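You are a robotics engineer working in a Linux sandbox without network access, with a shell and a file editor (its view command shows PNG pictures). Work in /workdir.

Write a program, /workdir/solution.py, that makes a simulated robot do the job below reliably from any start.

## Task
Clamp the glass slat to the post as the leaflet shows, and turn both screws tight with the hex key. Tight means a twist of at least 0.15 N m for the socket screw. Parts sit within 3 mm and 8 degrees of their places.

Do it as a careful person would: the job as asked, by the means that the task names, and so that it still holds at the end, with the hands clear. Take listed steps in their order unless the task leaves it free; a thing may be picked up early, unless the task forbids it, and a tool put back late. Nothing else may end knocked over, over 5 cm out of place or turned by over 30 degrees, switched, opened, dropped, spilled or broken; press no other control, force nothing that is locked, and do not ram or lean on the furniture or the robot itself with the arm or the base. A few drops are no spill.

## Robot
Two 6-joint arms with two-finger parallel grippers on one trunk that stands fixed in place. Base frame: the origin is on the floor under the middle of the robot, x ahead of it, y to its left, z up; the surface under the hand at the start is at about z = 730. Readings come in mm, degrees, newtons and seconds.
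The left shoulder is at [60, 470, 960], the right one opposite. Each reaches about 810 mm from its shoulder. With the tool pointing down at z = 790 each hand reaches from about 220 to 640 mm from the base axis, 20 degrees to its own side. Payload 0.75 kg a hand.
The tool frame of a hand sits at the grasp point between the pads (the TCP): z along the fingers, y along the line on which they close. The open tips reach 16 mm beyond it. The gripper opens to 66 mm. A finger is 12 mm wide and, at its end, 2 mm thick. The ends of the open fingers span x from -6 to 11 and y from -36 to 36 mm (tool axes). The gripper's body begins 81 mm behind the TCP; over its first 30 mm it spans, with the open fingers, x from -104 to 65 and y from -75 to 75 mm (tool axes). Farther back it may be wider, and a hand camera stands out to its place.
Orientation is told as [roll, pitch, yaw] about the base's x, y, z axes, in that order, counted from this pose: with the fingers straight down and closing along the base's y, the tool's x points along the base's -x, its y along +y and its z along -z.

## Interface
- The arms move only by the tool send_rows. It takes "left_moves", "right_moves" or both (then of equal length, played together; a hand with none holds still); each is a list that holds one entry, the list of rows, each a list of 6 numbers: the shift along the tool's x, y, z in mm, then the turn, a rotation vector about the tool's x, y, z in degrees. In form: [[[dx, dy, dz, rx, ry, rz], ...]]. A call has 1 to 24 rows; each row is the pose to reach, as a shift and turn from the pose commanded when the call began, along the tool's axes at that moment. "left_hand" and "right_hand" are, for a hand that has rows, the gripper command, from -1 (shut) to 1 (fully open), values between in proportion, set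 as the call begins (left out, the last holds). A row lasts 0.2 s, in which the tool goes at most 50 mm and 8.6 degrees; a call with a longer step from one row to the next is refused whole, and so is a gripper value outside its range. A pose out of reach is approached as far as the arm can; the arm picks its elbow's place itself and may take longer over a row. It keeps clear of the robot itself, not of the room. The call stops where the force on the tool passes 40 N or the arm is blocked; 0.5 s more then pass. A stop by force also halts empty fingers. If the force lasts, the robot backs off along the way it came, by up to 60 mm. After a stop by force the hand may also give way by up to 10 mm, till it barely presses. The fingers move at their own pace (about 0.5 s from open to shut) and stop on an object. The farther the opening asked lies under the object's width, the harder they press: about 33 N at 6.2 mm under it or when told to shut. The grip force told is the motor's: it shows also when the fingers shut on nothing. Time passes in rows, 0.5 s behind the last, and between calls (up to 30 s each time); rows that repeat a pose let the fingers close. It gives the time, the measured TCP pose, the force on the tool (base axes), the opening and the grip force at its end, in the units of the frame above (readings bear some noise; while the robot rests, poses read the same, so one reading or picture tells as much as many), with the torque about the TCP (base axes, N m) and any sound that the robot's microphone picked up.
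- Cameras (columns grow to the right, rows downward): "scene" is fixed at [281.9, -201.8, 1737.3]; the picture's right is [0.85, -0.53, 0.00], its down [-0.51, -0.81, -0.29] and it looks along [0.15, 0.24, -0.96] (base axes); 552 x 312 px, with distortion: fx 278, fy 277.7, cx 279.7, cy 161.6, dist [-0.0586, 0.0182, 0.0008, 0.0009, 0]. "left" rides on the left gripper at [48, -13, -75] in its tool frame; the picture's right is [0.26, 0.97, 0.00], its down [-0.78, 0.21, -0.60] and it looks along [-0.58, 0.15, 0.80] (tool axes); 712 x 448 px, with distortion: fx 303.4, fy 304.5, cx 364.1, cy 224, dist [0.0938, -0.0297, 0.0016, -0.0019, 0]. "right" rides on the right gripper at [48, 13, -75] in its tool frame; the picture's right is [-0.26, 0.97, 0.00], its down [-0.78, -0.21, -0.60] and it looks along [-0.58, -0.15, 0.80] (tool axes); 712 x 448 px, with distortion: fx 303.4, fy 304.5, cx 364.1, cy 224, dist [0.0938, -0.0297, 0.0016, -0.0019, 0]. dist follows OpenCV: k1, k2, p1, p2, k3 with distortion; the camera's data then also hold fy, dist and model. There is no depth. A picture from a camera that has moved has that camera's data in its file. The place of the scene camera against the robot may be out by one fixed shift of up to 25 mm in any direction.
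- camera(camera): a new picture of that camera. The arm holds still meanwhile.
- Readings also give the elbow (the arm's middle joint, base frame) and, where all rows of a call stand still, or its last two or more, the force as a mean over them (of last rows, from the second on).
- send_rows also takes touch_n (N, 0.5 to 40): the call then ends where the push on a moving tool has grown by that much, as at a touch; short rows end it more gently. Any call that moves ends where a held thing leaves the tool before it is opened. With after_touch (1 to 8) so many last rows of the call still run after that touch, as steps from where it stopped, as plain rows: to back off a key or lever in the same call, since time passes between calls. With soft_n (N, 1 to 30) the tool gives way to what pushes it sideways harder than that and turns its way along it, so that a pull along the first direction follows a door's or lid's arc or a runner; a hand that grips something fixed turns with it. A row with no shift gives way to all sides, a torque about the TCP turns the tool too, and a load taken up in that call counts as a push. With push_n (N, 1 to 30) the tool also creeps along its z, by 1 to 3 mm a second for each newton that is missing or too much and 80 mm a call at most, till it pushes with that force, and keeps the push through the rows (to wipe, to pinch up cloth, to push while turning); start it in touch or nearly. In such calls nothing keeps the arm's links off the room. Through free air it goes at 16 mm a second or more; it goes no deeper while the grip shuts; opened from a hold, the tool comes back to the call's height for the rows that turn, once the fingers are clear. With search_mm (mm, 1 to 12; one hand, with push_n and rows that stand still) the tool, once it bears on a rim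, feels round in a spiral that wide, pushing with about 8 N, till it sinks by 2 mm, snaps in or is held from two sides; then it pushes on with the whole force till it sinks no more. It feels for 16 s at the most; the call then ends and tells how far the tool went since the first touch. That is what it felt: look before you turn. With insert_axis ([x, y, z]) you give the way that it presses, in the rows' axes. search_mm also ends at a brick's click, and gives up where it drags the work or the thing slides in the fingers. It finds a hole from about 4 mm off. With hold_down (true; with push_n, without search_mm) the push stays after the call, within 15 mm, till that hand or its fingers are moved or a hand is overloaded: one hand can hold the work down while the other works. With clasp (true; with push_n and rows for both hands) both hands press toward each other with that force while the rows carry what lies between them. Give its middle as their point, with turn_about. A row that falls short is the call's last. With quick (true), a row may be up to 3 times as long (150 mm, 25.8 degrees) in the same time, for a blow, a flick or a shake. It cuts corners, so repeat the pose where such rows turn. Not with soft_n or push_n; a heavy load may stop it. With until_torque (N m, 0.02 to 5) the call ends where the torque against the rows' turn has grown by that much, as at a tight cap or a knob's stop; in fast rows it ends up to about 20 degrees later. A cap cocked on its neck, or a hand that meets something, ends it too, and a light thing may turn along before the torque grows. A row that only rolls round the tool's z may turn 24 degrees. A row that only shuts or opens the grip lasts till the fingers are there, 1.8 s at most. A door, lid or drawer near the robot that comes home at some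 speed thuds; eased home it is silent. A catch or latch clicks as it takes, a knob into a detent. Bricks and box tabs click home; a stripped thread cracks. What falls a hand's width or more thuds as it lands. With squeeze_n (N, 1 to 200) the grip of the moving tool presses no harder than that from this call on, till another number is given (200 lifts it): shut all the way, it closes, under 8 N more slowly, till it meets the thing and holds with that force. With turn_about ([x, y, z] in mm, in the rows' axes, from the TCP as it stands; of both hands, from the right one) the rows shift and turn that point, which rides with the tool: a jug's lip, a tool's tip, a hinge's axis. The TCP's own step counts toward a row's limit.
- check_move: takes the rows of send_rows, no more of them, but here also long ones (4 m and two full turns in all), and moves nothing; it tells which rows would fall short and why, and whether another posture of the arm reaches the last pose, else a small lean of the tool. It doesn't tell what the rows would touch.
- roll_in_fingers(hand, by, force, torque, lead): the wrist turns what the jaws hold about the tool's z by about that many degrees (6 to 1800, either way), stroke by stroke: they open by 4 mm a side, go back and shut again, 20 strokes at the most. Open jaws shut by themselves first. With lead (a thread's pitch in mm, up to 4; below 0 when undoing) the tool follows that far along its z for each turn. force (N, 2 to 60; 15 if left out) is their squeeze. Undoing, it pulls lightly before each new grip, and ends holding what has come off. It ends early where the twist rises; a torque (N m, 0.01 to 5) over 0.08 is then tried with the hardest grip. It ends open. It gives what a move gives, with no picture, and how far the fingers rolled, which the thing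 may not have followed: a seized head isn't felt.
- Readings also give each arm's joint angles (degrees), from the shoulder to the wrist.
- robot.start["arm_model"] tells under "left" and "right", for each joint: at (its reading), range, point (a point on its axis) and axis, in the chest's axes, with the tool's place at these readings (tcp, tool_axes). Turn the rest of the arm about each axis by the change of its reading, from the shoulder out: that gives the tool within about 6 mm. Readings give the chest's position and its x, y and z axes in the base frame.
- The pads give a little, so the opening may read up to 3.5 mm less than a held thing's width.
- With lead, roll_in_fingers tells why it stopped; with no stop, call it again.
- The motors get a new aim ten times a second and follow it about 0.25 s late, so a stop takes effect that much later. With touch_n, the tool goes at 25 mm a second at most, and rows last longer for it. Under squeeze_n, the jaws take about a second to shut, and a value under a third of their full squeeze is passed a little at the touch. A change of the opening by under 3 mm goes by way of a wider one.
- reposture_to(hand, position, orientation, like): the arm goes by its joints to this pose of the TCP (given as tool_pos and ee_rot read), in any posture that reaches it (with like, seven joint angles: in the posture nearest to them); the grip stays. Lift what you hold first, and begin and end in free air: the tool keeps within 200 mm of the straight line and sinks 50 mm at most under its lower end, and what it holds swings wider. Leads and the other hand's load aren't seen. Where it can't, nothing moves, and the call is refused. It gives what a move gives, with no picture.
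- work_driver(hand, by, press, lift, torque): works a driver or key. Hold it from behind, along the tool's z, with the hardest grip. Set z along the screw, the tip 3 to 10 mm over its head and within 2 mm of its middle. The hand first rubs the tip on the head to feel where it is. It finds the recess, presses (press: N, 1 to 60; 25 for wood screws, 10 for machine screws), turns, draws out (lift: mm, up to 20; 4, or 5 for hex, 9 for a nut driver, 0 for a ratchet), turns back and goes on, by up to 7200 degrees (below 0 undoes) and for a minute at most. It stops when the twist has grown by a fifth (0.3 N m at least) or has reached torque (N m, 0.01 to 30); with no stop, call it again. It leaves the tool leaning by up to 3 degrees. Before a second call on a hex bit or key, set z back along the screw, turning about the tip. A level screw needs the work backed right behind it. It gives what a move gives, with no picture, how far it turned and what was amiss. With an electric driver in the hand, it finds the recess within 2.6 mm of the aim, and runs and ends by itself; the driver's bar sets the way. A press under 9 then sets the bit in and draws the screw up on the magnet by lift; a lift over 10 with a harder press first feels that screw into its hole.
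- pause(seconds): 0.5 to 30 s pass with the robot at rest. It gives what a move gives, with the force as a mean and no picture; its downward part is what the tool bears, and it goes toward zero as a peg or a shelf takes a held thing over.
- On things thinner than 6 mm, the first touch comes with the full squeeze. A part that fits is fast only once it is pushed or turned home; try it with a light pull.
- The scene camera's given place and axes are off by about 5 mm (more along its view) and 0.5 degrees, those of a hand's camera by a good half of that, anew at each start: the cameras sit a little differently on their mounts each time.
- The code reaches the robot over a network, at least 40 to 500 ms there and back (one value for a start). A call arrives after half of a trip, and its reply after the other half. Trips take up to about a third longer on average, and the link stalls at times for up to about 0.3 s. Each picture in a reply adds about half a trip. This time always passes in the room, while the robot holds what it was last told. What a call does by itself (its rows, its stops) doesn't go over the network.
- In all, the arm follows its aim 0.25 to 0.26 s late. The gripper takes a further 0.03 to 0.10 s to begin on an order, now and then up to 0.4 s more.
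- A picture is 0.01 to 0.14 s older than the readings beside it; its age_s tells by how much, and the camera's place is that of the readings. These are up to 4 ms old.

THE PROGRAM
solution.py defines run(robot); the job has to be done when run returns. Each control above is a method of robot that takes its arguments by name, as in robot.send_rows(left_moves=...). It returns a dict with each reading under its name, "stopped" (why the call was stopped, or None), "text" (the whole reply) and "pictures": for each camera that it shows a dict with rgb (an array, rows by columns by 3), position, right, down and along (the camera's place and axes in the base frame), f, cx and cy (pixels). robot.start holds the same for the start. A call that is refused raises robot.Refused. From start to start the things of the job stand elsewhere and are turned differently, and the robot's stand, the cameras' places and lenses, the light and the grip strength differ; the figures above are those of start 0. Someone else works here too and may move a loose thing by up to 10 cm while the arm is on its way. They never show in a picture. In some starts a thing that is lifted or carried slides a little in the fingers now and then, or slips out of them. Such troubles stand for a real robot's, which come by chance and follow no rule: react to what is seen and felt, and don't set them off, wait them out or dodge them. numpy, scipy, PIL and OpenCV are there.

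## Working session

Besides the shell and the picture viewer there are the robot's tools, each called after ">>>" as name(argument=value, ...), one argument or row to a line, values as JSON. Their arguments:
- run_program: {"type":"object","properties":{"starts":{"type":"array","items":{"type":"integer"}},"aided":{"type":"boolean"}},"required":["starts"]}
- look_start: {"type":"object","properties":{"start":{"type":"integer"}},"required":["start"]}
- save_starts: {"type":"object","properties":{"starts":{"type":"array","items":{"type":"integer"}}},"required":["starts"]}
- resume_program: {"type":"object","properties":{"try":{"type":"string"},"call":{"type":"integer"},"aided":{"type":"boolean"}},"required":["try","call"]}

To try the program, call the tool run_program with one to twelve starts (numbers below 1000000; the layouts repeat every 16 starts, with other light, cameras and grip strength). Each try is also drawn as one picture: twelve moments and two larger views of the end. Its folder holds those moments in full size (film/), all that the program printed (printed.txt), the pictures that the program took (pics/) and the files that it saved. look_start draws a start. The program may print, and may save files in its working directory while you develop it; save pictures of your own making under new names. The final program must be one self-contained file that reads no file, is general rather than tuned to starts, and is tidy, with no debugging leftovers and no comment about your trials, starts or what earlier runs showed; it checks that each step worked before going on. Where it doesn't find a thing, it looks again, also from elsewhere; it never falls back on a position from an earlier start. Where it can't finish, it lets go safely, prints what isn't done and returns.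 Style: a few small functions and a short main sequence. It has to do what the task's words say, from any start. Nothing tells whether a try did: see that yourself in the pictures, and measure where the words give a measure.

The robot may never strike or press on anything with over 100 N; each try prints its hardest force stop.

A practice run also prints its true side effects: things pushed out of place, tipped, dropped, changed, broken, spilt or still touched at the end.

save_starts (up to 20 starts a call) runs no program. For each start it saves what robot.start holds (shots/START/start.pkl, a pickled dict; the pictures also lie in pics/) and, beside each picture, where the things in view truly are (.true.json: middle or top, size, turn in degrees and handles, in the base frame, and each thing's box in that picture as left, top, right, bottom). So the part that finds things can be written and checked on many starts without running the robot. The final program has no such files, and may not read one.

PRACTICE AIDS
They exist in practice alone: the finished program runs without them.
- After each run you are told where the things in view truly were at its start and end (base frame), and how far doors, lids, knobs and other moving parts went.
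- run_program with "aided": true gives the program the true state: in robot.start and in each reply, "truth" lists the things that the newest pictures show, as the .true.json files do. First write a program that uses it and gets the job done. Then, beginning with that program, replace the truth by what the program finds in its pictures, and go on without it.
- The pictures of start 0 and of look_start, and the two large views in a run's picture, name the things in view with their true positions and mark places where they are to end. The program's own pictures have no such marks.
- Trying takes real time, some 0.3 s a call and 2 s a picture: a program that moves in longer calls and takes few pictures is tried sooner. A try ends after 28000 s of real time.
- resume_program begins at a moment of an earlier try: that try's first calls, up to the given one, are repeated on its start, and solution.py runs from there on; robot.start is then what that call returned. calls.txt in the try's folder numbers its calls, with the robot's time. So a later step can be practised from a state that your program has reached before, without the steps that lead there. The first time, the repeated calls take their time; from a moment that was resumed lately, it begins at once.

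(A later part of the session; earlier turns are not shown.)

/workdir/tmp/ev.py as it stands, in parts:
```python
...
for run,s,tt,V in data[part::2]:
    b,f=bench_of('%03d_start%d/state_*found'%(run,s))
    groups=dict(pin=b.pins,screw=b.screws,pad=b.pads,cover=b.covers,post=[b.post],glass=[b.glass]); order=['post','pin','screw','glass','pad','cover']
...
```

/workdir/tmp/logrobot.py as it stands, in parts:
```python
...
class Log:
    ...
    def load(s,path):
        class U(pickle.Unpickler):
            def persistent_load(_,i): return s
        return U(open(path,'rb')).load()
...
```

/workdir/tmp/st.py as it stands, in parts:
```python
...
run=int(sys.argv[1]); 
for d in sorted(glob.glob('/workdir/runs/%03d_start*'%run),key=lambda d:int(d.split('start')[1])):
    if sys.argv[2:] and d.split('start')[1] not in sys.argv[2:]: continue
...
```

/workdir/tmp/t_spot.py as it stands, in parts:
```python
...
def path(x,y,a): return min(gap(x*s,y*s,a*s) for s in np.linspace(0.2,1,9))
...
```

View /workdir/runs/042_start40/film.png

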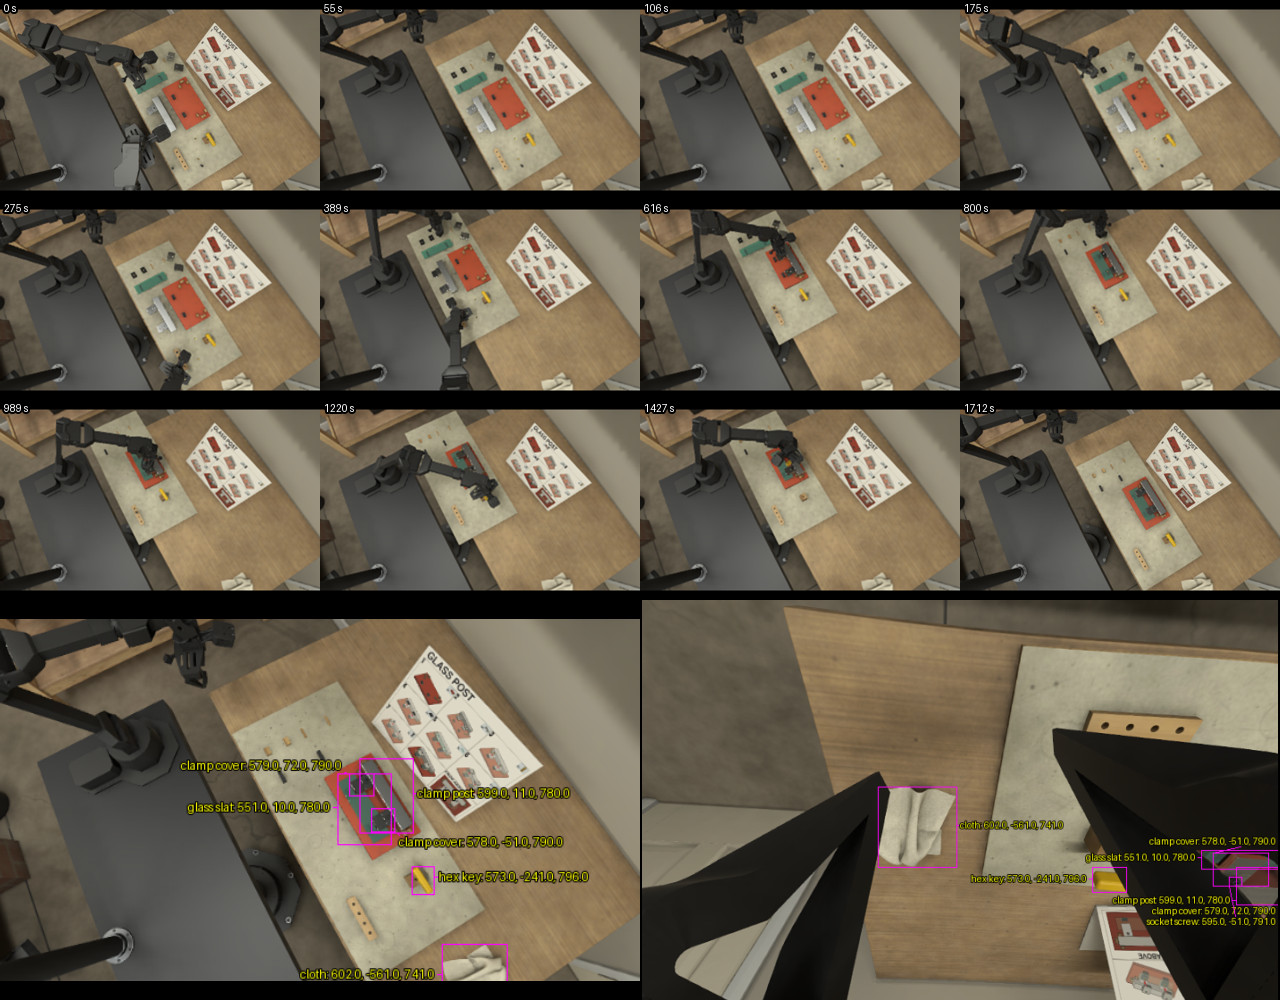

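```bash
cd /workdir; cat tmp/d.sh; cat tmp/tr.py; cat tmp/vs.py; W=170 tmp/d.sh 42 33 25 160 | head -70
```

```text
#!/bin/bash
# d.sh RUN START [from] [to] : dbg lines
f=$(printf "/workdir/runs/%03d_start%s/dbg.txt" $1 $2)
awk -v lo=${3:-0} -v hi=${4:-99999} '{ if (match($0,/^\[[0-9]+\]/)) n=substr($0,2,RLENGTH-2)+0; if (n>=lo && n<=hi) print }' $f | sed 's/array//g; s/  */ /g; s/\[ /[/g; s/ \]/]/g; s/the force on the tool passed its limit/FORCE/; s/(the readings are from after the stop); the commanded pose is now the measured one//' | cut -c1-${W:-420}
import sys,glob; sys.path[:0]=['/workdir/tmp','/workdir/src']
from logrobot import readlog
# tr.py RUN start lo hi names : truth, printed only when it changes
d=glob.glob('/workdir/runs/%03d_start%s'%(int(sys.argv[1]),sys.argv[2]))[0]; lo,hi=int(sys.argv[3]),int(sys.argv[4]); names=sys.argv[5:]; seen=set()
for n,name,k,o in readlog(d+'/log.pk'):
    if lo<=n<=hi:
        new=[s for s in ('%s %s y%s t%s'%(t['name'].split()[-1],','.join('%g'%v for v in t['centre']),'%g'%t.get('yaw',0),'%g'%t.get('tilt',0)) for t in (o.get('truth') or []) if 'centre' in t and (not names or any(m in t['name'] for m in names))) if s not in seen]
        seen.update(new)
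        if new: print(n,' | '.join(new))
import sys,glob,cv2,numpy as np
# vs.py RUN start list cols [x0 y0 x1 y1] [scale]
d=glob.glob('/workdir/runs/%03d_start%s'%(int(sys.argv[1]),sys.argv[2]))[0]; idx=sys.argv[3].split(','); cols=int(sys.argv[4])
c=[2*int(x) for x in sys.argv[5:9]] or [0,0,1424,896]; k=float(sys.argv[9]) if len(sys.argv)>9 else min(1,1600/cols/(c[2]-c[0]))
ims=[]
for i in idx:
    f=sorted(glob.glob(f'{d}/v*{i}*.jpg'))[0]; im=cv2.resize(cv2.imread(f)[c[1]:c[3],c[0]:c[2]],None,fx=k,fy=k,interpolation=cv2.INTER_AREA); cv2.putText(im,f.split('/')[-1][1:-4],(4,16),0,.55,(0,0,255),2); ims.append(im)
h,w=ims[0].shape[:2]; W=np.zeros((h*((len(ims)+cols-1)//cols),w*cols,3),np.uint8)
for j,i in enumerate(ims): W[j//cols*h:j//cols*h+i.shape[0],j%cols*w:j%cols*w+i.shape[1]]=i[:h,:w]
cv2.imwrite('/workdir/tmp/a.png',W)
[25] right 0.83 [-0.2 0.2 0.1 -0. 0.4 0.1]
[27] right 0.81 [0.4 -0.2 0.1 0.1 0.1 0.]
[30] find key's stand 0 0.62 [522.8 -291.9 742.]
[32] close 0.62 (([522.44, -292.1 , 741.99]), 90, 0, np.float64(0.6264562417743027))
[34] find key 0 0.66 [522.82 -292.16 741.98]
[36] close 0.62 (([522.29, -292.46, 742.01]), -1, 0, np.float64(0.6471300446622384))
[38] find rack 0 0.79 [338.99 -309.83 742.01]
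[40] close 0.79 (([337.9 , -309.53, 742.01]), -180, 0, np.float64(0.796011622972831))
[42] find post 0 0.68 [384.25 -39.18 742.01]
[44] close 0.65 (([383.11, -38.64, 742.05]), 0, 0, np.float64(0.6921272747324898))
[46] find pin 0 0.85 [405.46 -253.88 742.]
[48] close 0.75 (([403.65, -254.49, 742.]), 0, 0, np.float64(0.8847202879411203))
[50] find pin 0 0.0 None
[52] find pin 1 0.0 None
[54] find pin 2 0.0 None
[56] find pin 3 0.0 None
[58] find pin 4 0.73 [268.6 -337.51 742.]
[58] close 0.0 None
[60] find pin 5 0.0 None
[62] find pin 6 0.15 [605.25 -290.67 742.]
[64] find pin 7 0.0 None
[66] find pin 8 0.69 [266.06 -338.18 742.]
[69] close 0.66 (([267.55, -338.49, 742.]), 0, 0, np.float64(0.7815671507959012))
[72] find pin 9 0.0 None
[74] find pin 10 0.0 None
[76] find pin 11 0.53 [266.88 -337.27 742.]
[78] find pin 12 0.0 None
[80] find pin 13 0.05 [401.52 -268.96 742.]
[82] find pin 0 0.0 None
[84] find pin 1 0.0 None
[86] find pin 2 0.0 None
[88] find pin 3 0.0 None
[90] find pin 4 0.75 [268.28 -338.08 742.]
[90] close 0.0 None
[92] find pin 5 0.0 [428.2 -259.31 746.]
[94] find pin 6 0.16 [605.07 -289.83 742.]
[96] find pin 7 0.0 None
[98] find pin 8 0.69 [266.21 -338.6 742.]
[101] close 0.69 (([267.06, -335.16, 745.99]), -77, 90, np.float64(0.4410572860079507))
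[104] find pin 9 0.0 None
[106] find pin 10 0.0 None
[108] find pin 11 0.53 [266.98 -337.05 742.]
[110] find pin 12 0.0 None
[112] find pin 13 0.46 [590.84 -228.79 746.]
[114] find pin 14 0.0 None
[116] find pin 15 0.09 [408.12 -249.71 746.]
[119] find pin 16 0.0 None
[122] find pin 17 0.0 None
[125] find pin 18 0.0 None
[128] find pin 19 0.0 None
[130] find pin 20 0.0 None
[133] find pin 21 0.0 None
[136] find pin 22 0.36 [569.76 -231. 746.]
[139] find pin 23 0.0 None
[142] find pin 24 0.0 None
[144] find pin 25 0.0 None
[147] find pin 26 0.0 None
[150] find pin 27 0.0 None
[153] find pin 28 0.0 None
[153] CRASH steps.py 42, in go i_job.py 17, in survey f_things.py 274, in find d_arm.Trouble: the pin is not to be found
[153] cpu 118.31
```

```bash
cd /workdir; echo 34; W=150 tmp/d.sh 42 34 248 425 | grep -v "^\[[0-9]*\] *\(lift\|open\|off\|width\)" | head -90; python3 tmp/tr.py 42 34 248 460 pin pad glass post | cut -c1-200 | awk 'NR%2==0' | head -50
```

```text
34
[248] refit jig 0.72 [-0.34 -0.26 0.06 0.]
[248] refit post 0.84 [-0.18 0.09 0.13 0.24]
[248] fitted post [-0.18 0.09 0.13 0.03 0.02 0.24]
[248] MARK post
[252] refit pin 0.74 [2.69 1.46 0. -0.04]
[254] refit pin 0.79 [0.24 0.04 -0. -0.2]
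[258] reach pin [0.83 -0.51 -0.15 -0.33 -0.33 -0.02]
[261] gripped 0.64 [-0.65 0.07 -0.01 -0. 0.01 0.] [-0.7 0.07 1.04]
[265] hold pin 0.67 0.67 7.2 [0.22 0.05 0.01 -0.01 0.24 -0.]
[265] refit post 0.7 [-1.01 1.25 0.03 -0.04]
[267] hold pin 0.64 0.65 7.2 [0.1 0.01 0.06 -0. 0.4 -0.]
[267] refit post 0.7 [0.25 0.02 0.04 -0.13]
[272] hover [-0.62 0.64 0.51 0.08 0.25 0.05]
[273] feel 2.2 [0.88 -0.69 2.73 -0.26 -0.17 0.14] [-2.7 1. 3.3]
[275] feel 3.2 [1.44 -0.73 6.13 -0.16 -0.51 0.05] [-2.7 1.2 3.3]
[277] home [-0.81 -0.04 0.35 0.04 0.16 0.04] [-1.7 -0.9 10.1]
[281] refit post 0.72 [0.16 -0.3 -0.08 0.25]
[281] refit pin 0.76 [1.34 0.44 0. 0.09]
[281] fitted pin [1.34 0.44 0. -0. 0. 0.09]
[281] MARK pin1
[283] refit pin 0.78 [5.13 1.39 0. 0.01]
[285] refit pin 0.68 [0.19 -0.15 -0. 0.03]
[291] reach pin [-0.07 -1.36 1.46 -0.29 0.03 -0.19]
[294] gripped 0.79 [-0.64 0.06 -0.01 0.02 0.21 0.] [0.04 0.06 0.13]
[298] hold pin 0.65 0.65 7.0 [-0.06 -0.18 -0. 0.04 0.02 0.]
[298] refit post 0.65 [0.36 -0.38 0.11 0.03]
[300] hold pin 0.56 0.59 7.0 [0.3 0.07 0.29 -0.02 1.24 0.]
[300] refit post 0.61 [-0.05 -0.22 0.07 -0.08]
[302] hover [-0.11 0.6 0.4 -0.12 0.07 -0.18]
[303] feel 2.2 [0.04 0.14 4.93 -0.23 -0.12 0.32] [3.4 0. 2.4]
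[305] home [-1.57 0.13 1.45 -0.01 0.47 0.42] [1.8 0.6 11.3]
[309] refit post 0.68 [0.18 0.4 0.02 0.32]
[309] refit pin 0.85 [0.82 -0.22 0. 0.07]
[309] fitted pin [0.82 -0.22 0. 0. 0. 0.07]
[309] MARK pins
[311] refit pad 0.9 [-1.78 0.58 -0.7 -0.07]
[313] refit pad 0.85 [0.08 0.08 -0.1 0.08]
[316] reach pad [0.64 0.14 -0.49 0.16 -0.1 -0.05]
[319] gripped 0.87 [-0.17 -0.02 0.12 0.02 -0.5 -0.] [-0.48 -0.02 0.1]
[323] hold pad 0.84 0.84 39.3 [-0.04 -0.02 0.09 0.04 -0.14 -0.01]
[323] refit post 0.77 [-0.41 0.05 0.02 -0.18]
[325] hold pad 0.74 0.74 39.3 [0.05 0. -0.06 0.05 -0.28 -0.13]
[325] refit post 0.74 [0.05 -0.13 0.03 0.01]
[329] hover [-0.04 -0.25 0.28 -0.15 0.02 0.01]
[330] feel 2.2 [1.13 -0.03 0.29 -0.25 -0.08 -0.08] [-2.3 1.5 5.2]
[331] feel 3.2 [1.77 -0.82 5.11 -0.56 -0.27 0.02] [-3.8 2.2 1.]
[333] home [2.04 0.4 -0.96 0.14 -0.09 0.] [0.9 -0.8 3.9]
[335] home [-1.34 0.78 0.04 0.15 0.21 0.] [-10.9 3.9 6.7]
[339] refit post 0.75 [-0.41 -0.39 -0.09 -0.15]
[339] refit pad 0.73 [-1.23 -0.92 5.32 0.02]
[341] refit post 0.68 [-0.08 0.09 0.01 -0.03]
[341] refit pad 0.63 [0.53 -1.27 0.89 -0.67]
[341] fitted pad [0.53 -1.27 0.89 -0. 0. -0.67]
[341] MARK pad1
[343] refit pad 0.9 [-2.07 0.2 -0.75 0.26]
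[345] refit pad 0.87 [0.12 0.28 -0.47 -0.02]
[347] reach pad [0.6 -0.28 0.61 -0.01 -0.14 0.29]
[350] gripped 0.89 [0.05 -0.01 -0.19 0.03 -0.53 -0.12] [-1.08 -0.01 -1.11]
[354] hold pad 0.85 0.85 39.0 [-0.03 -0.01 0.11 0.03 -0.18 -0.05]
[354] refit post 0.7 [0.53 -0.12 0.04 0.12]
[356] hold pad 0.76 0.76 39.0 [0.02 -0.02 -0.03 0.04 -0.22 -0.07]
[356] refit post 0.63 [0.15 -0.04 0.07 -0.05]
[361] hover [-0.6 0.94 -0.42 0.15 0.11 -0.05]
[362] feel 2.2 [-3.71 1.26 0.19 0.16 0.21 -0.25] [-8.1 1.4 6.1]
[363] feel 3.2 [-0.65 0.05 0.38 -0.28 -0.68 -0.23] [-3.7 0.9 6.1]
[364] feel 4.4 [-0.76 0.46 0.48 -0.19 -0.68 0.26] [-2.4 -0.3 5.7]
[365] feel 0 [1.11 0.05 1.98 -0.31 -1.27 -0.03] [-2.3 0. 0.4]
[369] hold pad 0.85 0.85 39.0 [-0.13 0.03 0.23 0. -0.11 0.02]
[369] refit post 0.75 [-0.12 0.02 0.02 0.04]
[371] hold pad 0.75 0.75 39.0 [0.1 -0.02 -0.19 0.01 -0.03 -0.02]
[371] refit post 0.62 [0.2 -0.11 0.07 -0.06]
[374] hover [0.58 -0.37 1.03 -0.25 -0.13 0.44]
[375] feel 2.2 [1.12 -0.46 0.54 -0.26 -0.23 0.44] [2.2 -0.3 5.8]
[376] feel 3.2 [3. -0.64 5.35 -0.38 -0.93 -0.46] [-3.1 0.3 1.3]
[378] home [0.02 -0.35 -1.4 -0.25 -0.13 0.23] [-1. 1. 2.6]
[380] home [-0.97 -0.03 0.21 -0.14 0.16 0.33] [-0.6 -0.1 6.5]
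[384] refit post 0.74 [-0. 0.14 -0. 0.04]
[384] refit pad 0.72 [-0.93 -1.02 4.03 0.11]
[386] refit post 0.77 [-0.41 -0.26 -0.01 0.05]
[386] refit pad 0.79 [0.79 -0.44 -0.18 -0.58]
[386] fitted pad [0.79 -0.44 -0.18 -0. -0. -0.58]
[386] MARK pads
[388] refit glass 0.57 [-1.68 0.51 -0.05 0.08]
[390] refit glass 0.62 [0.24 0.1 -0.05 -0.01]
[392] reach glass [-0.01 -0.2 -0.09 0.01 0.25 0.15]
[395] gripped 0.53 [-0.03 0.02 0.08 0.17 -0.11 0.01] [-0.23 0.02 -0.23]
[399] hold glass 0.59 0.59 57.7 [0. -0.02 0.08 0.14 -0.04 0.04]
[399] refit post 0.68 [0.65 0.09 -0.01 -0.17]
[401] hold glass 0.57 0.57 57.7 [0.05 0.01 0.06 0.03 -0.09 -0.02]
[401] refit post 0.78 [0.39 0.25 0.02 0.04]
252 pin 381,160,754 y-81 t0
260 pin 382,159,755 y-81 t0
263 pin 384,156,818 y-81 t1
266 pin 475,291,792 y-5 t0
268 pin 475,290,784 y-5 t0
270 pin 473,290,783 y-5 t0
272 pin 476,288,784 y-5 t1
274 post 509,351,780 y-90 t0 | pin 475,290,778 y-6 t4
276 pin 476,289,776 y-6 t4
279 pin 476,289,775 y-6 t0
293 pin 327,19,756 y-54 t0
296 pin 327,19,821 y-54 t0
299 pin 474,414,792 y-38 t0
302 pin 477,412,785 y-38 t2
304 pin 477,412,775 y-39 t0
307 pin 477,413,775 y-39 t0
321 pad 373,669,811 y-91 t0
324 pad 476,289,801 y-90 t0
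327 pin 476,289,776 y-6 t3 | pad 477,288,791 y-90 t1
329 pad 477,289,792 y-90 t1
331 pin 475,289,776 y-10 t5 | pad 474,290,786 y-90 t1
333 pin 475,289,775 y-11 t1 | pad 474,288,774 y-90 t1
335 pin 476,288,775 y-17 t0 | pad 477,288,773 y-90 t1
348 pad 301,668,753 y-90 t0
352 pad 300,668,796 y-91 t1
355 pad 476,412,800 y-90 t1
357 pad 478,413,794 y-91 t1
359 pad 476,413,791 y-90 t1
361 pad 478,412,793 y-91 t1
363 pad 477,413,790 y-90 t2 | pin 476,413,775 y-40 t6
365 pad 475,413,789 y-90 t2 | pin 476,413,776 y-42 t1
367 pad 476,413,824 y-91 t2
370 pad 476,413,799 y-90 t1
374 pad 477,413,792 y-91 t1
376 pad 473,413,785 y-90 t2 | pin 475,413,776 y-57 t10
378 pad 476,413,775 y-91 t1
380 pad 477,412,773 y-91 t1
396 slat 372,568,784 y-1 t0
398 slat 460,350,824 y90 t0
402 slat 463,352,793 y90 t0
404 slat 461,350,792 y90 t1
406 slat 463,350,792 y90 t0 | pin 477,412,775 y-57 t1
408 slat 463,351,792 y90 t1
410 slat 463,351,802 y90 t1 | pin 476,413,775 y-57 t0
412 slat 463,352,826 y90 t1
416 slat 461,350,793 y90 t0
418 slat 464,350,792 y90 t0 | pin 477,413,775 y-57 t2
420 slat 463,351,792 y90 t0
422 slat 464,351,805 y89 t0
424 slat 460,352,825 y90 t0
```

```bash
cd /workdir; for s in 32 34 35 36 37 38 39 40 42 43 45; do grep -A1 "find glass" runs/042_start$s/dbg.txt | head -2 | tr '\n' ' ' | cut -c1-200; echo; done; grep -A1 "find glass" runs/042_start34/dbg.txt | head -2; ls runs/042_start34/v00[67]*; python3 tmp/vs.py 42 34 0070,0390,0395,0401 2
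```

```text
[65] find glass 0 0.66 [405.75 226.97 753.99] [67]   close 0.71 (array([405.94, 227.12, 753.99]), 91, 0, np.float64(0.6657398922058443)) 

[65] find glass 0 0.75 [414.78 171.8  754.02] [67]   close 0.68 (array([415.52, 171.83, 754.  ]), -90, 0, np.float64(0.5201435806223679)) 

[81] find glass 0 0.67 [460.94 229.88 753.98] [83]   close 0.66 (array([461.37, 229.23, 753.98]), 90, 0, np.float64(0.7156577836722136)) 

[73] find glass 0 0.74 [456.94 121.55 754.  ] [75]   close 0.74 (array([457.93, 121.2 , 754.  ]), 90, 0, np.float64(0.7673035158465306)) 

[75] find glass 0 0.7 [453.93 226.02 754.  ] [77]   close 0.65 (array([453.74, 226.75, 753.99]), 90, 0, np.float64(0.7409781976458952)) 

[77] find glass 0 0.73 [456.59 274.22 754.  ] [79]   close 0.59 (array([456.25, 274.08, 753.98]), 90, 0, np.float64(0.7551626795377486)) 

[129] find glass 0 0.76 [414.73 173.94 754.  ] [131]   close 0.8 (array([415.29, 173.5 , 753.98]), 90, 0, np.float64(0.7790441695272614)) 

[73] find glass 0 0.74 [464.71 220.46 754.01] [75]   close 0.66 (array([465.21, 221.32, 754.02]), 90, 0, np.float64(0.7824871632241711)) 

[65] find glass 0 0.75 [406.58 176.22 754.  ] [67]   close 0.77 (array([407.2 , 175.75, 753.98]), 90, 0, np.float64(0.7864225883558007)) 

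[83] find glass 0 0.76 [458.91 119.37 754.  ] [85]   close 0.81 (array([459.32, 118.83, 754.  ]), 90, 0, np.float64(0.8266968042422563)) 

[63] find glass 0 0.69 [456.21 173.04 754.01] [65]   close 0.73 (array([456.49, 173.86, 753.99]), 90, 0, np.float64(0.7585979137838501)) 

[65] find glass 0 0.75 [414.78 171.8  754.02]
[67]   close 0.68 (array([415.52, 171.83, 754.  ]), -90, 0, np.float64(0.5201435806223679))
runs/042_start34/v0060.jpg
runs/042_start34/v0062.jpg
runs/042_start34/v0065.jpg
runs/042_start34/v0067.jpg
runs/042_start34/v0069.jpg
runs/042_start34/v0071.jpg
runs/042_start34/v0073.jpg
runs/042_start34/v0075.jpg
runs/042_start34/v0077.jpg
runs/042_start34/v0079.jpgTraceback (most recent call last):
  File "/workdir/tmp/vs.py", line 7, in <module>
    f=sorted(glob.glob(f'{d}/v*{i}*.jpg'))[0]; im=cv2.resize(cv2.imread(f)[c[1]:c[3],c[0]:c[2]],None,fx=k,fy=k,interpolation=cv2.INTER_AREA); cv2.putText(im,f.split('/')[-1][1:-4],(4,16),0,.55,(0,0,255),2); ims.append(im)
      ~~~~~~~~~~~~~~~~~~~~~~~~~~~~~~~~~~~~^^^
IndexError: list index out of range
```

View /workdir/tmp/a.png

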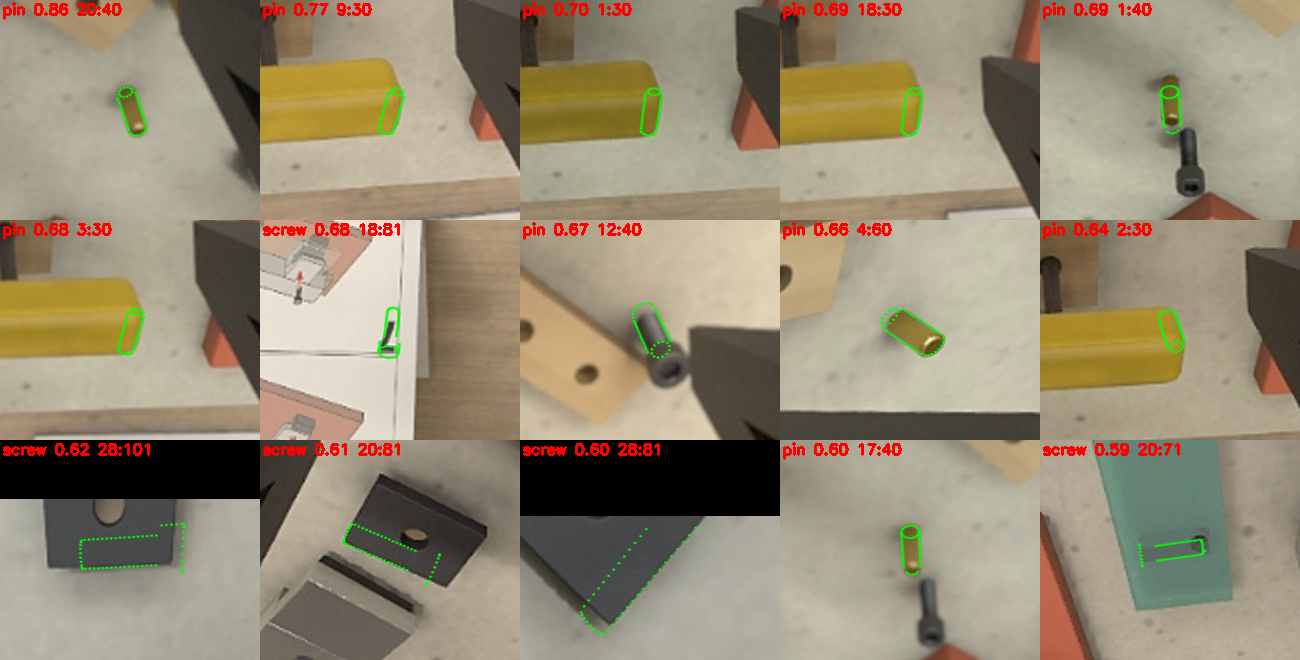

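```bash
cd /workdir; echo 35; W=150 tmp/d.sh 42 35 325 357 | grep -v "^\[[0-9]*\] *\(lift\|off\|width\)" ; python3 tmp/tr.py 42 35 325 420 pin | cut -c1-200 | head -24; echo 45;  W=150 tmp/d.sh 42 45 254 309 | grep -v "^\[[0-9]*\] *\(lift\|off\|width\)" ; python3 tmp/tr.py 42 45 254 370 pin | cut -c1-200 | head -24
```

```text
35
[325] refit pin 0.75 [-0.97 -4.2 0. -0.02]
[327] refit pin 0.58 [0.04 0.36 0. 0.39]
[330] reach pin [-0.79 0.26 0.07 0.07 0.09 -0.04]
[333] gripped 0.52 [-0.42 0.14 -0. -0.03 0.02 0.02] [2.09 0.14 0.58]
[337] hold pin 0.55 0.56 7.4 [0.58 0.19 -0.29 0.01 2.47 0.]
[337] refit post 0.57 [-0.26 0.87 -0.09 0.47]
[339] hold pin 0.66 0.66 7.4 [0.04 0.09 -0.01 0.04 0.17 0.01]
[339] refit post 0.54 [-0.04 -0.1 -0.09 -0.1]
[343] hover [0.22 -0.87 0.12 0.11 -0.22 -0.34]
[344] feel 2.2 [1.34 -0.99 3.09 0.02 -0.63 -0.13] [-0.6 -0.2 4.2]
[346] feel 3.2 [0.54 -1.06 3. 0.03 -0.43 -0.12] [-0.2 0.1 8.2]
[348] feel 4.4 [0.01 0.35 4.55 0.43 -0.43 -0.2] [-0.8 -0.6 8.2]
[350] home [-2.77 0.22 -1.74 0.16 0.68 -0.25] [4.2 -1.2 11.2]
[352] home [-1.17 0.43 -1.85 0.15 0.27 0.13] [3.7 -0.5 11.2]
[354] open 33.0 [-0.2 -0.2 2.6] [495.31 415.83 789.94]
[356] refit post 0.59 [-0.34 0.44 -0.09 0.38]
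[356] refit pin 0.4 [-0.38 -0.75 -0. -0.08]
[356] fitted pin [-0.38 -0.75 -0. 0. -0. -0.08]
[356] MARK pins
325 pin 487,287,775 y79 t0 | pin 237,132,754 y118 t0 | jig 505,349,759 y-92 t0
331 pin 237,131,755 y120 t1
333 pin 237,130,755 y120 t1
334 pin 239,129,779 y120 t0
335 pin 239,129,818 y121 t0
336 pin 493,408,818 y120 t0
338 pin 486,412,796 y121 t2
339 pin 486,412,795 y121 t2
340 pin 489,413,786 y121 t2
341 pin 492,411,787 y121 t3
342 pin 490,410,788 y120 t2
343 pin 489,412,787 y121 t2
344 pin 488,413,783 y121 t2
345 pin 488,413,782 y122 t1
347 pin 488,411,782 y122 t4
348 pin 488,411,782 y122 t5
349 pin 490,411,782 y122 t9
350 pin 491,411,782 y122 t12
351 pin 490,411,782 y122 t12
352 pin 486,287,775 y79 t0 | pin 489,411,782 y122 t12
354 pin 496,411,777 y112 t49
377 pin 486,287,775 y79 t2
378 pin 485,288,776 y77 t10
379 pin 486,287,776 y77 t2
45
[254] refit jig 0.84 [0.17 -0.36 -0.02 0.25]
[254] refit post 0.76 [-0.19 0.67 -0.02 -0.32]
[254] fitted post [-0.19 0.67 -0.02 0. 0. -0.32]
[254] MARK post
[257] refit pin 0.0 [4.89 0.06 0. 0.16]
[257] MISHAP the pin is not where it was
[259] open 51.8 [-1. 1.5 1.2] [344.33 51.38 816.88]
[262] refit pin 0.27 [3.42 -1.54 0. 0.02]
[264] find pin 0 0.87 [353.63 56.24 746.]
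[266] close 0.79 (([352.8 , 55.99, 746.]), -4, 90, np.float64(0.8669224240012088))
[268] refit pin 0.75 [1.71 -0.58 0. -0.1]
[270] refit pin 0.37 [-2.1 0.71 -0.04 -0.61]
[270] MISHAP the pin is not where it was
[272] open 30.7 [-0.6 0.3 0.6] [354.08 57.5 768.01]
[275] refit pin 0.79 [-1.55 0.76 -0.01 -0.02]
[277] refit pin 0.77 [0.16 -0.21 -0. 0.15]
[279] refit pin 0.6 [-0.25 0.31 -0. 0.58]
[283] reach pin [-0.33 0.85 0.25 0.05 0.11 0.34]
[286] gripped 0.66 [0.57 -0.28 -0.33 0.09 0.13 0.13] [0.55 -0.28 -0.79]
[291] hold pin 0.63 0.63 6.8 [-0.14 0.25 -0.19 -0.03 -0.22 -0.06]
[291] refit post 0.71 [-0.67 -0.39 0.03 0.37]
[293] hold pin 0.73 0.73 6.8 [0. 0.13 -0.01 -0. -0.07 -0.01]
[293] refit post 0.71 [-0.38 1.35 0.1 -0.07]
[296] hover [-0.36 0.58 -1.18 0.01 0.38 -0.01]
[297] feel 2.2 [0.01 0.82 0.52 -0.32 0.03 -0.05] [-2.7 0.7 5.7]
[298] feel 3.2 [0.37 1.02 4.08 -0.86 -0.38 -0.03] [-0.6 1.1 0.7]
[300] feel 4.4 [0.41 -1.29 1.71 -1.8 -0.19 -0.07] [-1.4 0.5 6.3]
[302] feel 0 [-0.33 -1.97 4.64 -1.14 -0.09 -0.22] [1.1 -1.6 4.6]
[304] home [-1.59 -1.25 -2.46 -0.68 0.39 0.38] [-0.8 -1.7 11.]
[306] open 32.7 [-0.4 1.1 -0.3] [473.51 283.63 788.83]
[308] refit post 0.69 [0.33 -1.99 -0.03 -0.15]
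[308] refit pin 0.38 [-1.04 -0.85 -0. -0.09]
[308] fitted pin [-1.04 -0.85 -0. 0. -0. -0.09]
[308] MARK pin1
254 pin 368,57,746 y-93 t90 | jig 504,354,759 y-91 t0
257 pin 361,88,754 y-169 t0
284 pin 368,56,746 y-96 t91
287 pin 367,56,772 y-96 t91
288 pin 368,54,857 y-96 t91
289 pin 452,227,849 y75 t142
290 pin 483,298,812 y59 t179
292 pin 490,289,794 y59 t179
293 pin 491,287,793 y59 t179
294 pin 485,294,784 y59 t179
295 pin 486,295,783 y59 t179
296 pin 487,293,786 y59 t179
297 pin 486,293,782 y59 t179
298 pin 485,293,779 y58 t178
299 pin 486,295,782 y58 t174
301 pin 486,296,783 y51 t173
303 pin 487,296,782 y51 t174
304 pin 487,295,782 y50 t175
306 pin 486,284,774 y1 t90
319 pin 361,88,779 y-168 t1
320 pin 361,87,818 y-168 t1
321 pin 489,416,815 y-108 t0
323 pin 485,417,790 y-108 t0
324 pin 485,418,790 y-108 t0
```

```bash
cd /workdir; echo 43; W=150 tmp/d.sh 42 43 510 640 | grep -v "^\[[0-9]*\] *\(lift\|off\|rolled\)" ; python3 tmp/tr.py 42 43 500 640 screw | cut -c1-200 | head -64
```

```text
43
[510] refit post 0.78 [0.27 -0.33 -0.03 -0.28]
[510] refit cover 0.88 [-0.76 0.36 -1.09 0.72]
[510] fitted cover [-0.76 0.36 -1.09 -0. 0. 0.72]
[510] MARK covers
[512] refit screw 0.76 [-4.46 6.8 -0. -0.41]
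[514] refit screw 0.0 [-0.13 0.4 0. 0.05]
[514] MISHAP the screw is not where it was
[516] open 56.7 [1.1 -2.2 0.6] [299.14 135.61 798.04]
[519] refit screw 0.59 [0.01 -0.44 0. -0.02]
[521] refit screw 0.76 [-0.05 0.47 0. -0.44]
[523] refit screw 0.67 [0.08 -0.05 0.01 -0.44]
[527] reach screw [0.46 -0.47 -1.3 -0.26 -0.13 0.07]
[529] width 11.5 13
[530] gripped 0.23 [-0.59 0.03 -0.01 0. 0. 0.] [-0.43 0.03 2.39]
[534] hold screw 0.26 0.26 11.5 [-0.21 -0.02 -0.02 0.04 0.05 0.]
[534] refit cover 0.74 [0.56 0.13 -1. -0.44]
[536] hold screw 0.32 0.32 11.5 [-0.15 0.02 -0.02 0. 0.16 -0.]
[536] refit cover 0.75 [-0.19 0.19 1.48 0.46]
[537] hover [0.36 0.22 0.94 0.06 0.14 -0.48]
[538] feel 2.2 [0.24 -0.02 0.63 -0.25 0.2 -0.48] [-5.3 2.7 7.6]
[539] feel 3.2 [-1.21 0.15 1.53 -0.12 0.24 0.02] [-2.4 1.7 9.8]
[541] feel 4.4 [2.6 -0.71 4.35 -0.43 -0.74 0.12] [-5.9 3.1 7.5]
[543] feel 0 [2.63 -0.42 10.63 -0.63 -0.73 -0.27] [-6.2 3.6 3.7]
[545] home [1.08 -0.78 2.11 -0.28 -0.25 0.54] [-2.6 0.5 3.3]
[547] thread [0.52 -0.28 4.92] [-1.3 0.1 5.2]
[549] open 37.5 [0. 0.8 0.] [514.92 287.73 816.85]
[551] refit post 0.71 [0.45 0.13 -0.01 -0.]
[551] refit screw 0.36 [2.08 -1.77 0.01 -0.11]
[551] fitted screw [2.08 -1.77 0.01 0. 0. -0.11]
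[554] refit post 0.76 [0.4 -1.52 -0. 0.4]
[585] MARK screw1
[587] refit screw 0.83 [-5.79 6.32 -0. -0.22]
[589] refit screw 0.75 [0.53 -0.19 0.01 -0.32]
[594] reach screw [0.86 -0.24 -0.76 -0.05 -0.05 0.16]
[596] width 12.5 13
[597] gripped 0.22 [-0.36 0.03 -0. 0.03 -0.03 0.] [-0. 0.03 2.55]
[601] hold screw 0.26 0.26 12.3 [-0.07 0.01 -0.01 0.01 -0.03 0.]
[601] refit cover 0.75 [-0.04 -0.17 0.45 -0.06]
[603] hold screw 0.3 0.35 12.3 [1.57 0.24 6.5 -0.11 2.57 -0.01]
[603] refit cover 0.74 [0.17 0.39 0.01 0.18]
[605] hover [0.06 -0.27 -0.77 0.16 0.3 0.02]
[606] feel 2.2 [1.82 -0.84 7.13 -0.05 -0.67 -0.38] [-5.3 0.6 -0.4]
[608] home [-7.53 -0.06 -10.75 0.17 1.64 -0.37] [2. -0.2 17.4]
[610] home [-3.02 -0.76 -6.62 -0.15 0.69 0.02] [-5.3 2.2 14.4]
[612] home [-5.37 0.13 -6.34 0.18 1.23 -0.07] [-0.7 0.6 17.3]
[616] hold screw 0.14 0.19 11.9 [-3.04 -0.13 13.32 0.07 -4.85 -0.01]
[616] refit cover 0.82 [0.39 -0.44 0.25 -0.11]
[618] hold screw 0.18 0.32 11.9 [-1.01 0.09 15.74 -0.07 -1.8 0.]
[618] refit cover 0.74 [0.03 0.16 -0.3 0.05]
[622] hover [0.47 -0.18 1.55 0.1 -0.3 -0.09]
[623] feel 2.2 [-0.47 0.29 3.25 0.17 -0.42 -0.09] [-2.3 0.3 2.5]
[625] feel 3.2 [-0.66 -1.61 5.73 -0.28 -0.62 0.12] [-0.2 0.4 1.2]
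[627] home [4.11 -0.11 1.11 0.09 -0.81 0.03] [-3.1 1. 1.]
[629] thread [4.04 -0.07 6.79] [-5. 0.2 0.7]
[631] open 37.8 [3.2 -1. 1.4] [511.81 409.86 834.64]
[633] refit post 0.72 [-0.46 0.49 0. -0.13]
[633] refit screw 0.27 [0.46 0.29 0. -0.04]
[635] refit post 0.79 [-0.19 0.52 -0.03 -0.39]
[635] refit screw 0.27 [-0.12 0.09 0. -0.]
[637] refit post 0.86 [0.11 0.61 0. 0.03]
[637] refit screw 0.19 [1.29 0.39 0. 0.]
[637] MISHAP the screw is not at its place
[639] open 65.9 [-0.3 -0.5 2.] [500.76 429.05 860.22]
500 screw 301,107,759 y53 t19 | screw 301,138,759 y147 t19
528 screw 301,138,759 y146 t18
529 screw 301,137,759 y146 t18
531 screw 303,135,786 y145 t14
532 screw 302,136,822 y145 t14
533 screw 514,291,847 y176 t14
535 screw 513,296,826 y176 t13
537 screw 515,293,818 y177 t14
538 screw 514,293,816 y177 t16
539 screw 515,293,816 y176 t15
540 screw 514,292,815 y178 t30
541 screw 514,292,815 y178 t31
542 screw 518,290,813 y-177 t49
543 screw 517,290,812 y-175 t52
544 screw 521,290,809 y-164 t66
545 screw 520,290,806 y-145 t79
546 screw 520,290,805 y-134 t84
547 screw 520,289,805 y-133 t84
549 screw 519,288,804 y179 t86
563 screw 519,288,804 y121 t86
564 screw 521,297,805 y176 t86
565 screw 522,297,804 y146 t86
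566 screw 511,279,803 y4 t85
567 screw 511,279,803 y5 t86
569 screw 515,281,804 y15 t84
570 screw 522,293,805 y87 t87
571 screw 523,293,804 y87 t88
572 screw 509,280,803 y-11 t86
573 screw 510,280,803 y-4 t86
574 screw 511,280,803 y0 t86
576 screw 515,281,804 y11 t84
577 screw 522,293,805 y80 t85
578 screw 522,293,805 y79 t85
579 screw 509,279,803 y176 t86
580 screw 510,279,803 y-178 t86
581 screw 511,279,803 y-176 t86
582 screw 515,282,804 y-163 t85
583 screw 524,296,804 y-92 t86
584 screw 524,296,804 y-91 t88
595 screw 301,107,759 y52 t19
596 screw 301,107,759 y52 t18
598 screw 299,108,784 y50 t18
599 screw 301,107,839 y50 t18
600 screw 511,422,849 y96 t17
602 screw 513,418,825 y96 t17
604 screw 516,418,828 y96 t20
605 screw 515,419,827 y96 t20
606 screw 513,420,817 y96 t19
607 screw 516,420,816 y89 t12
608 screw 517,419,816 y87 t8
609 screw 517,419,817 y86 t10
610 screw 515,419,816 y84 t18
611 screw 516,419,816 y84 t16
612 screw 517,419,816 y85 t16
613 screw 518,419,841 y85 t17
614 screw 519,419,868 y85 t17
615 screw 511,419,859 y85 t15
617 screw 512,419,839 y84 t15
619 screw 515,418,850 y85 t14
620 screw 512,417,847 y84 t13
621 screw 512,419,846 y85 t13
622 screw 513,419,846 y85 t13
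623 screw 513,419,842 y85 t13
624 screw 513,420,840 y85 t13
```

```bash
cd /workdir; cat > tmp/tm.py <<'E'
import sys,glob,os,re; sys.path[:0]=['/workdir/tmp','/workdir/src']
import pickle
# tm.py RUN marks names : the latest truth known of the named things at the marks
def replies(path):
    f=open(path,'rb')
    while True:
        try: yield pickle.load(f)
        except EOFError: return
run=int(sys.argv[1]); marks=sys.argv[2].split(','); names=sys.argv[3:]
for d in sorted(glob.glob('/workdir/runs/%03d_start*'%run),key=lambda d:int(d.split('start')[1])):
    at={int(p.split('_')[-2]):p.split('_')[-1][:-4] for p in glob.glob(d+'/state_*')}; known={}; out=[]
    for n,name,k,o in replies(d+'/log.pk'):
        for t in o.get('truth') or []:
            if 'centre' in t and any(m in t['name'] for m in names): known[t.get('id',t.get('key',t['name']))]=t
        if at.get(n) in marks: out.append(at[n]+': '+' | '.join('%s y%g t%g'%(','.join('%g'%v for v in t['centre']),t.get('yaw',0),t.get('tilt',0)) for t in known.values()))
    print(d.split('start')[1],'  '.join(out))
E
python3 - <<'E'
import sys,pickle
f=open('/workdir/runs/042_start43/log.pk','rb')
for i in range(140): r=pickle.load(f)
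print(r[3]['truth'][:3])
E
```

```text
[{'name': 'clamp post', 'centre': [402.0, -90.0, 762.0], 'size': [230.0, 98.0, 40.0], 'yaw': -90.0, 'tilt': 0, 'foot_top_z': [742.0, 782.0]}, {'name': 'glass slat', 'centre': [458.0, 125.0, 758.0], 'size': [210.0, 58.0, 8.0], 'yaw': 0.0, 'tilt': 0, 'foot_top_z': [754.0, 762.0]}, {'name': 'rubber pad', 'centre': [388.0, 225.0, 753.0], 'size': [40.0, 30.0, 6.0], 'yaw': -90.0, 'tilt': 0, 'foot_top_z': [750.0, 756.0]}]
```

```bash
cd /workdir; python3 tmp/vs.py 42 43 0512,0519,0523,0530,0587,0597 3 200 80 520 330 0.8
```

```text
(no output)
```

View /workdir/tmp/a.png

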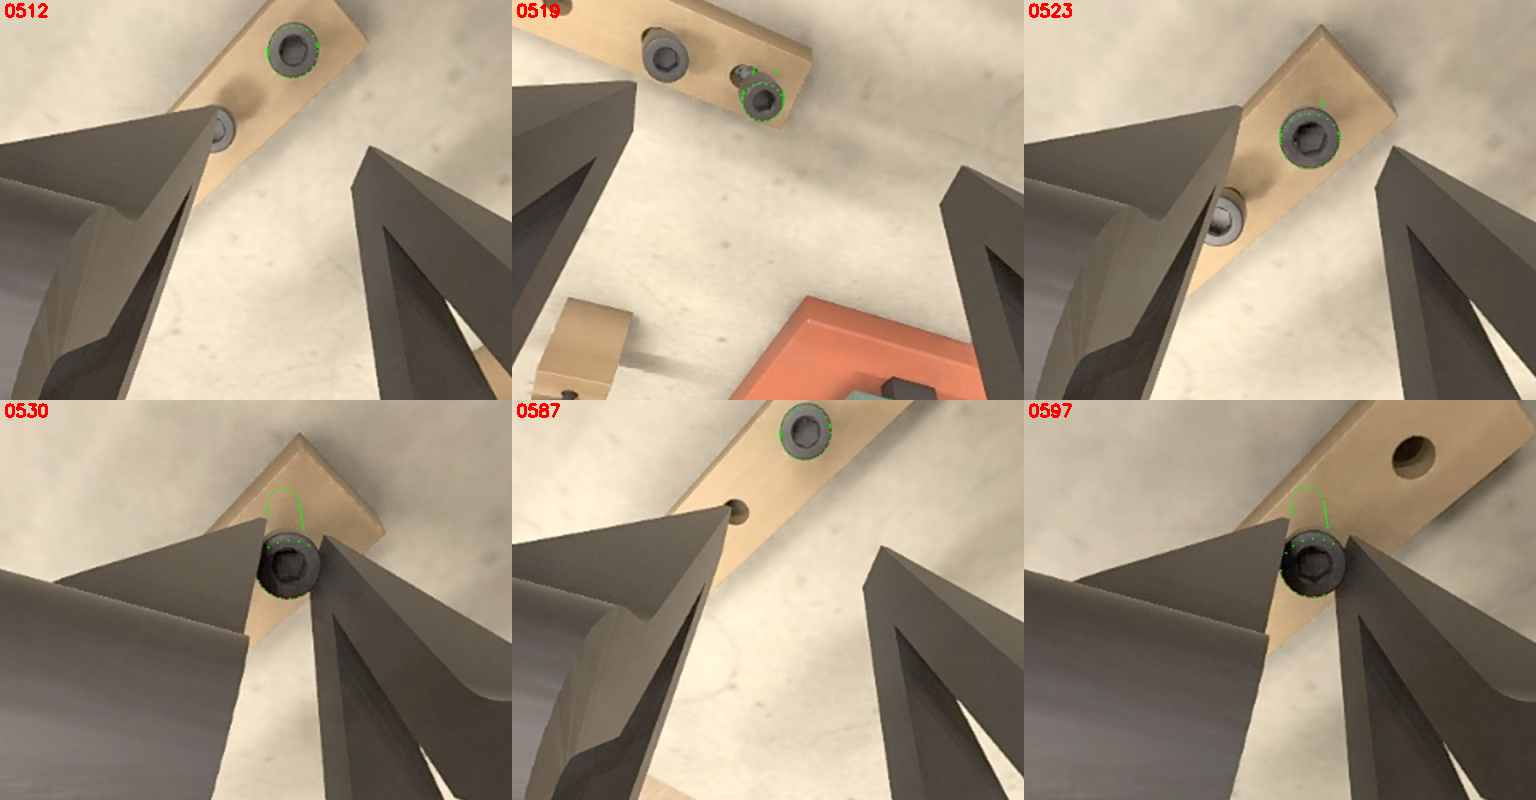

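```bash
cd /workdir; cat > tmp/tm.py <<'E'
import sys,glob,os,re,pickle
# tm.py RUN marks names : the latest truth seen of the named things at the marks
def replies(path):
    f=open(path,'rb')
    while True:
        try: yield pickle.load(f)
        except EOFError: return
run=int(sys.argv[1]); marks=sys.argv[2].split(','); names=sys.argv[3:]
for d in sorted(glob.glob('/workdir/runs/%03d_start*'%run),key=lambda d:int(d.split('start')[1])):
    at={int(p.split('_')[-2]):p.split('_')[-1][:-4] for p in glob.glob(d+'/state_*')}; known=[]; out=[]
    for n,name,k,o in replies(d+'/log.pk'):
        now=[t for t in o.get('truth') or [] if 'centre' in t and any(m in t['name'] for m in names)]
        if now: known=now
        if at.get(n) in marks: out.append(at[n]+': '+' | '.join('%s y%g t%g'%(','.join('%g'%v for v in t['centre']),t.get('yaw',0),t.get('tilt',0)) for t in known))
    print(d.split('start')[1],'  '.join(out))
E
python3 tmp/tm.py 42 stow2,slid,covers screw; python3 tmp/tm.py 42 slid pin
```

```text
32 stow2: 339,-244,759 y103 t0 | 338,-214,759 y7 t0  slid: 303,101,759 y102 t0 | 303,131,759 y6 t0  covers: 303,101,759 y102 t0 | 303,131,759 y6 t0
33 
34 stow2: 338,-266,759 y-173 t0 | 339,-295,759 y141 t0  slid: 298,99,759 y140 t0  covers: 298,99,759 y140 t0
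35 stow2: 389,-214,759 y-12 t0 | 387,-244,759 y-80 t0  slid: 303,132,759 y-14 t0 | 301,101,759 y-82 t0  covers: 304,132,759 y-14 t0 | 302,101,759 y-82 t0
36 stow2: 387,-316,759 y43 t0 | 387,-345,759 y135 t0  slid: 307,126,759 y44 t0 | 307,97,759 y136 t0  covers: 307,126,759 y44 t0 | 307,97,759 y136 t0
37 stow2: 389,-245,759 y27 t0 | 387,-215,759 y56 t0  slid: 308,103,759 y26 t0 | 307,132,759 y55 t0  covers: 308,103,759 y26 t0 | 307,132,759 y55 t0
38 stow2: 389,-164,759 y-71 t0 | 387,-195,759 y-113 t0  slid: 310,143,759 y-71 t0 | 309,112,759 y-113 t0  covers: 310,143,759 y-71 t0 | 309,112,759 y-113 t0
39 stow2: 339,-294,759 y128 t0 | 339,-265,759 y-110 t0  slid: 300,102,759 y128 t0 | 300,131,759 y-110 t0  covers: 300,102,759 y128 t0 | 300,131,759 y-110 t0
40 stow2: 389,-245,759 y46 t0 | 387,-214,759 y-3 t0  slid: 294,100,759 y45 t0 | 293,130,759 y-4 t0  covers: 294,100,759 y45 t0 | 293,130,759 y-4 t0
42 stow2: 337,-295,759 y-153 t0 | 337,-265,759 y155 t0  slid: 301,109,759 y-165 t14 | 303,142,759 y155 t0  covers: 301,109,759 y-166 t15 | 303,142,759 y155 t0
43 stow2: 389,-344,759 y41 t0 | 388,-314,759 y152 t0  slid: 301,107,759 y53 t18 | 301,138,759 y147 t19  covers: 301,107,759 y53 t19 | 301,138,759 y147 t19
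45 stow2: 389,-294,759 y97 t0 | 387,-265,759 y159 t0  slid: 304,106,759 y71 t19 | 305,134,759 y158 t0  covers: 304,106,759 y72 t19 | 306,134,759 y158 t0
32 slid: 338,150,754 y136 t0 | 263,131,754 y15 t0 | 502,349,759 y-91 t0
33 
34 slid: 382,160,754 y-81 t0 | 327,18,754 y-54 t0 | 494,350,759 y-91 t0
35 slid: 308,182,754 y65 t0 | 505,349,759 y-92 t0
36 slid: 289,156,754 y47 t0 | 336,178,754 y47 t0 | 503,350,759 y-90 t0
37 slid: 241,2,754 y115 t0 | 336,139,754 y-10 t0 | 508,351,759 y-91 t0
38 slid: 343,35,754 y90 t0 | 506,364,759 y-90 t0
39 slid: 346,121,754 y104 t0 | 243,3,754 y111 t0 | 495,354,759 y-90 t0
40 slid: 425,139,754 y146 t0 | 378,36,754 y-71 t0 | 492,349,759 y-91 t0
42 slid: 342,139,754 y45 t0 | 428,198,754 y0 t0 | 502,361,759 y-91 t0
43 slid: 391,333,754 y166 t0 | 498,357,759 y-90 t0
45 slid: 368,57,746 y-93 t90 | 504,354,759 y-91 t0
```

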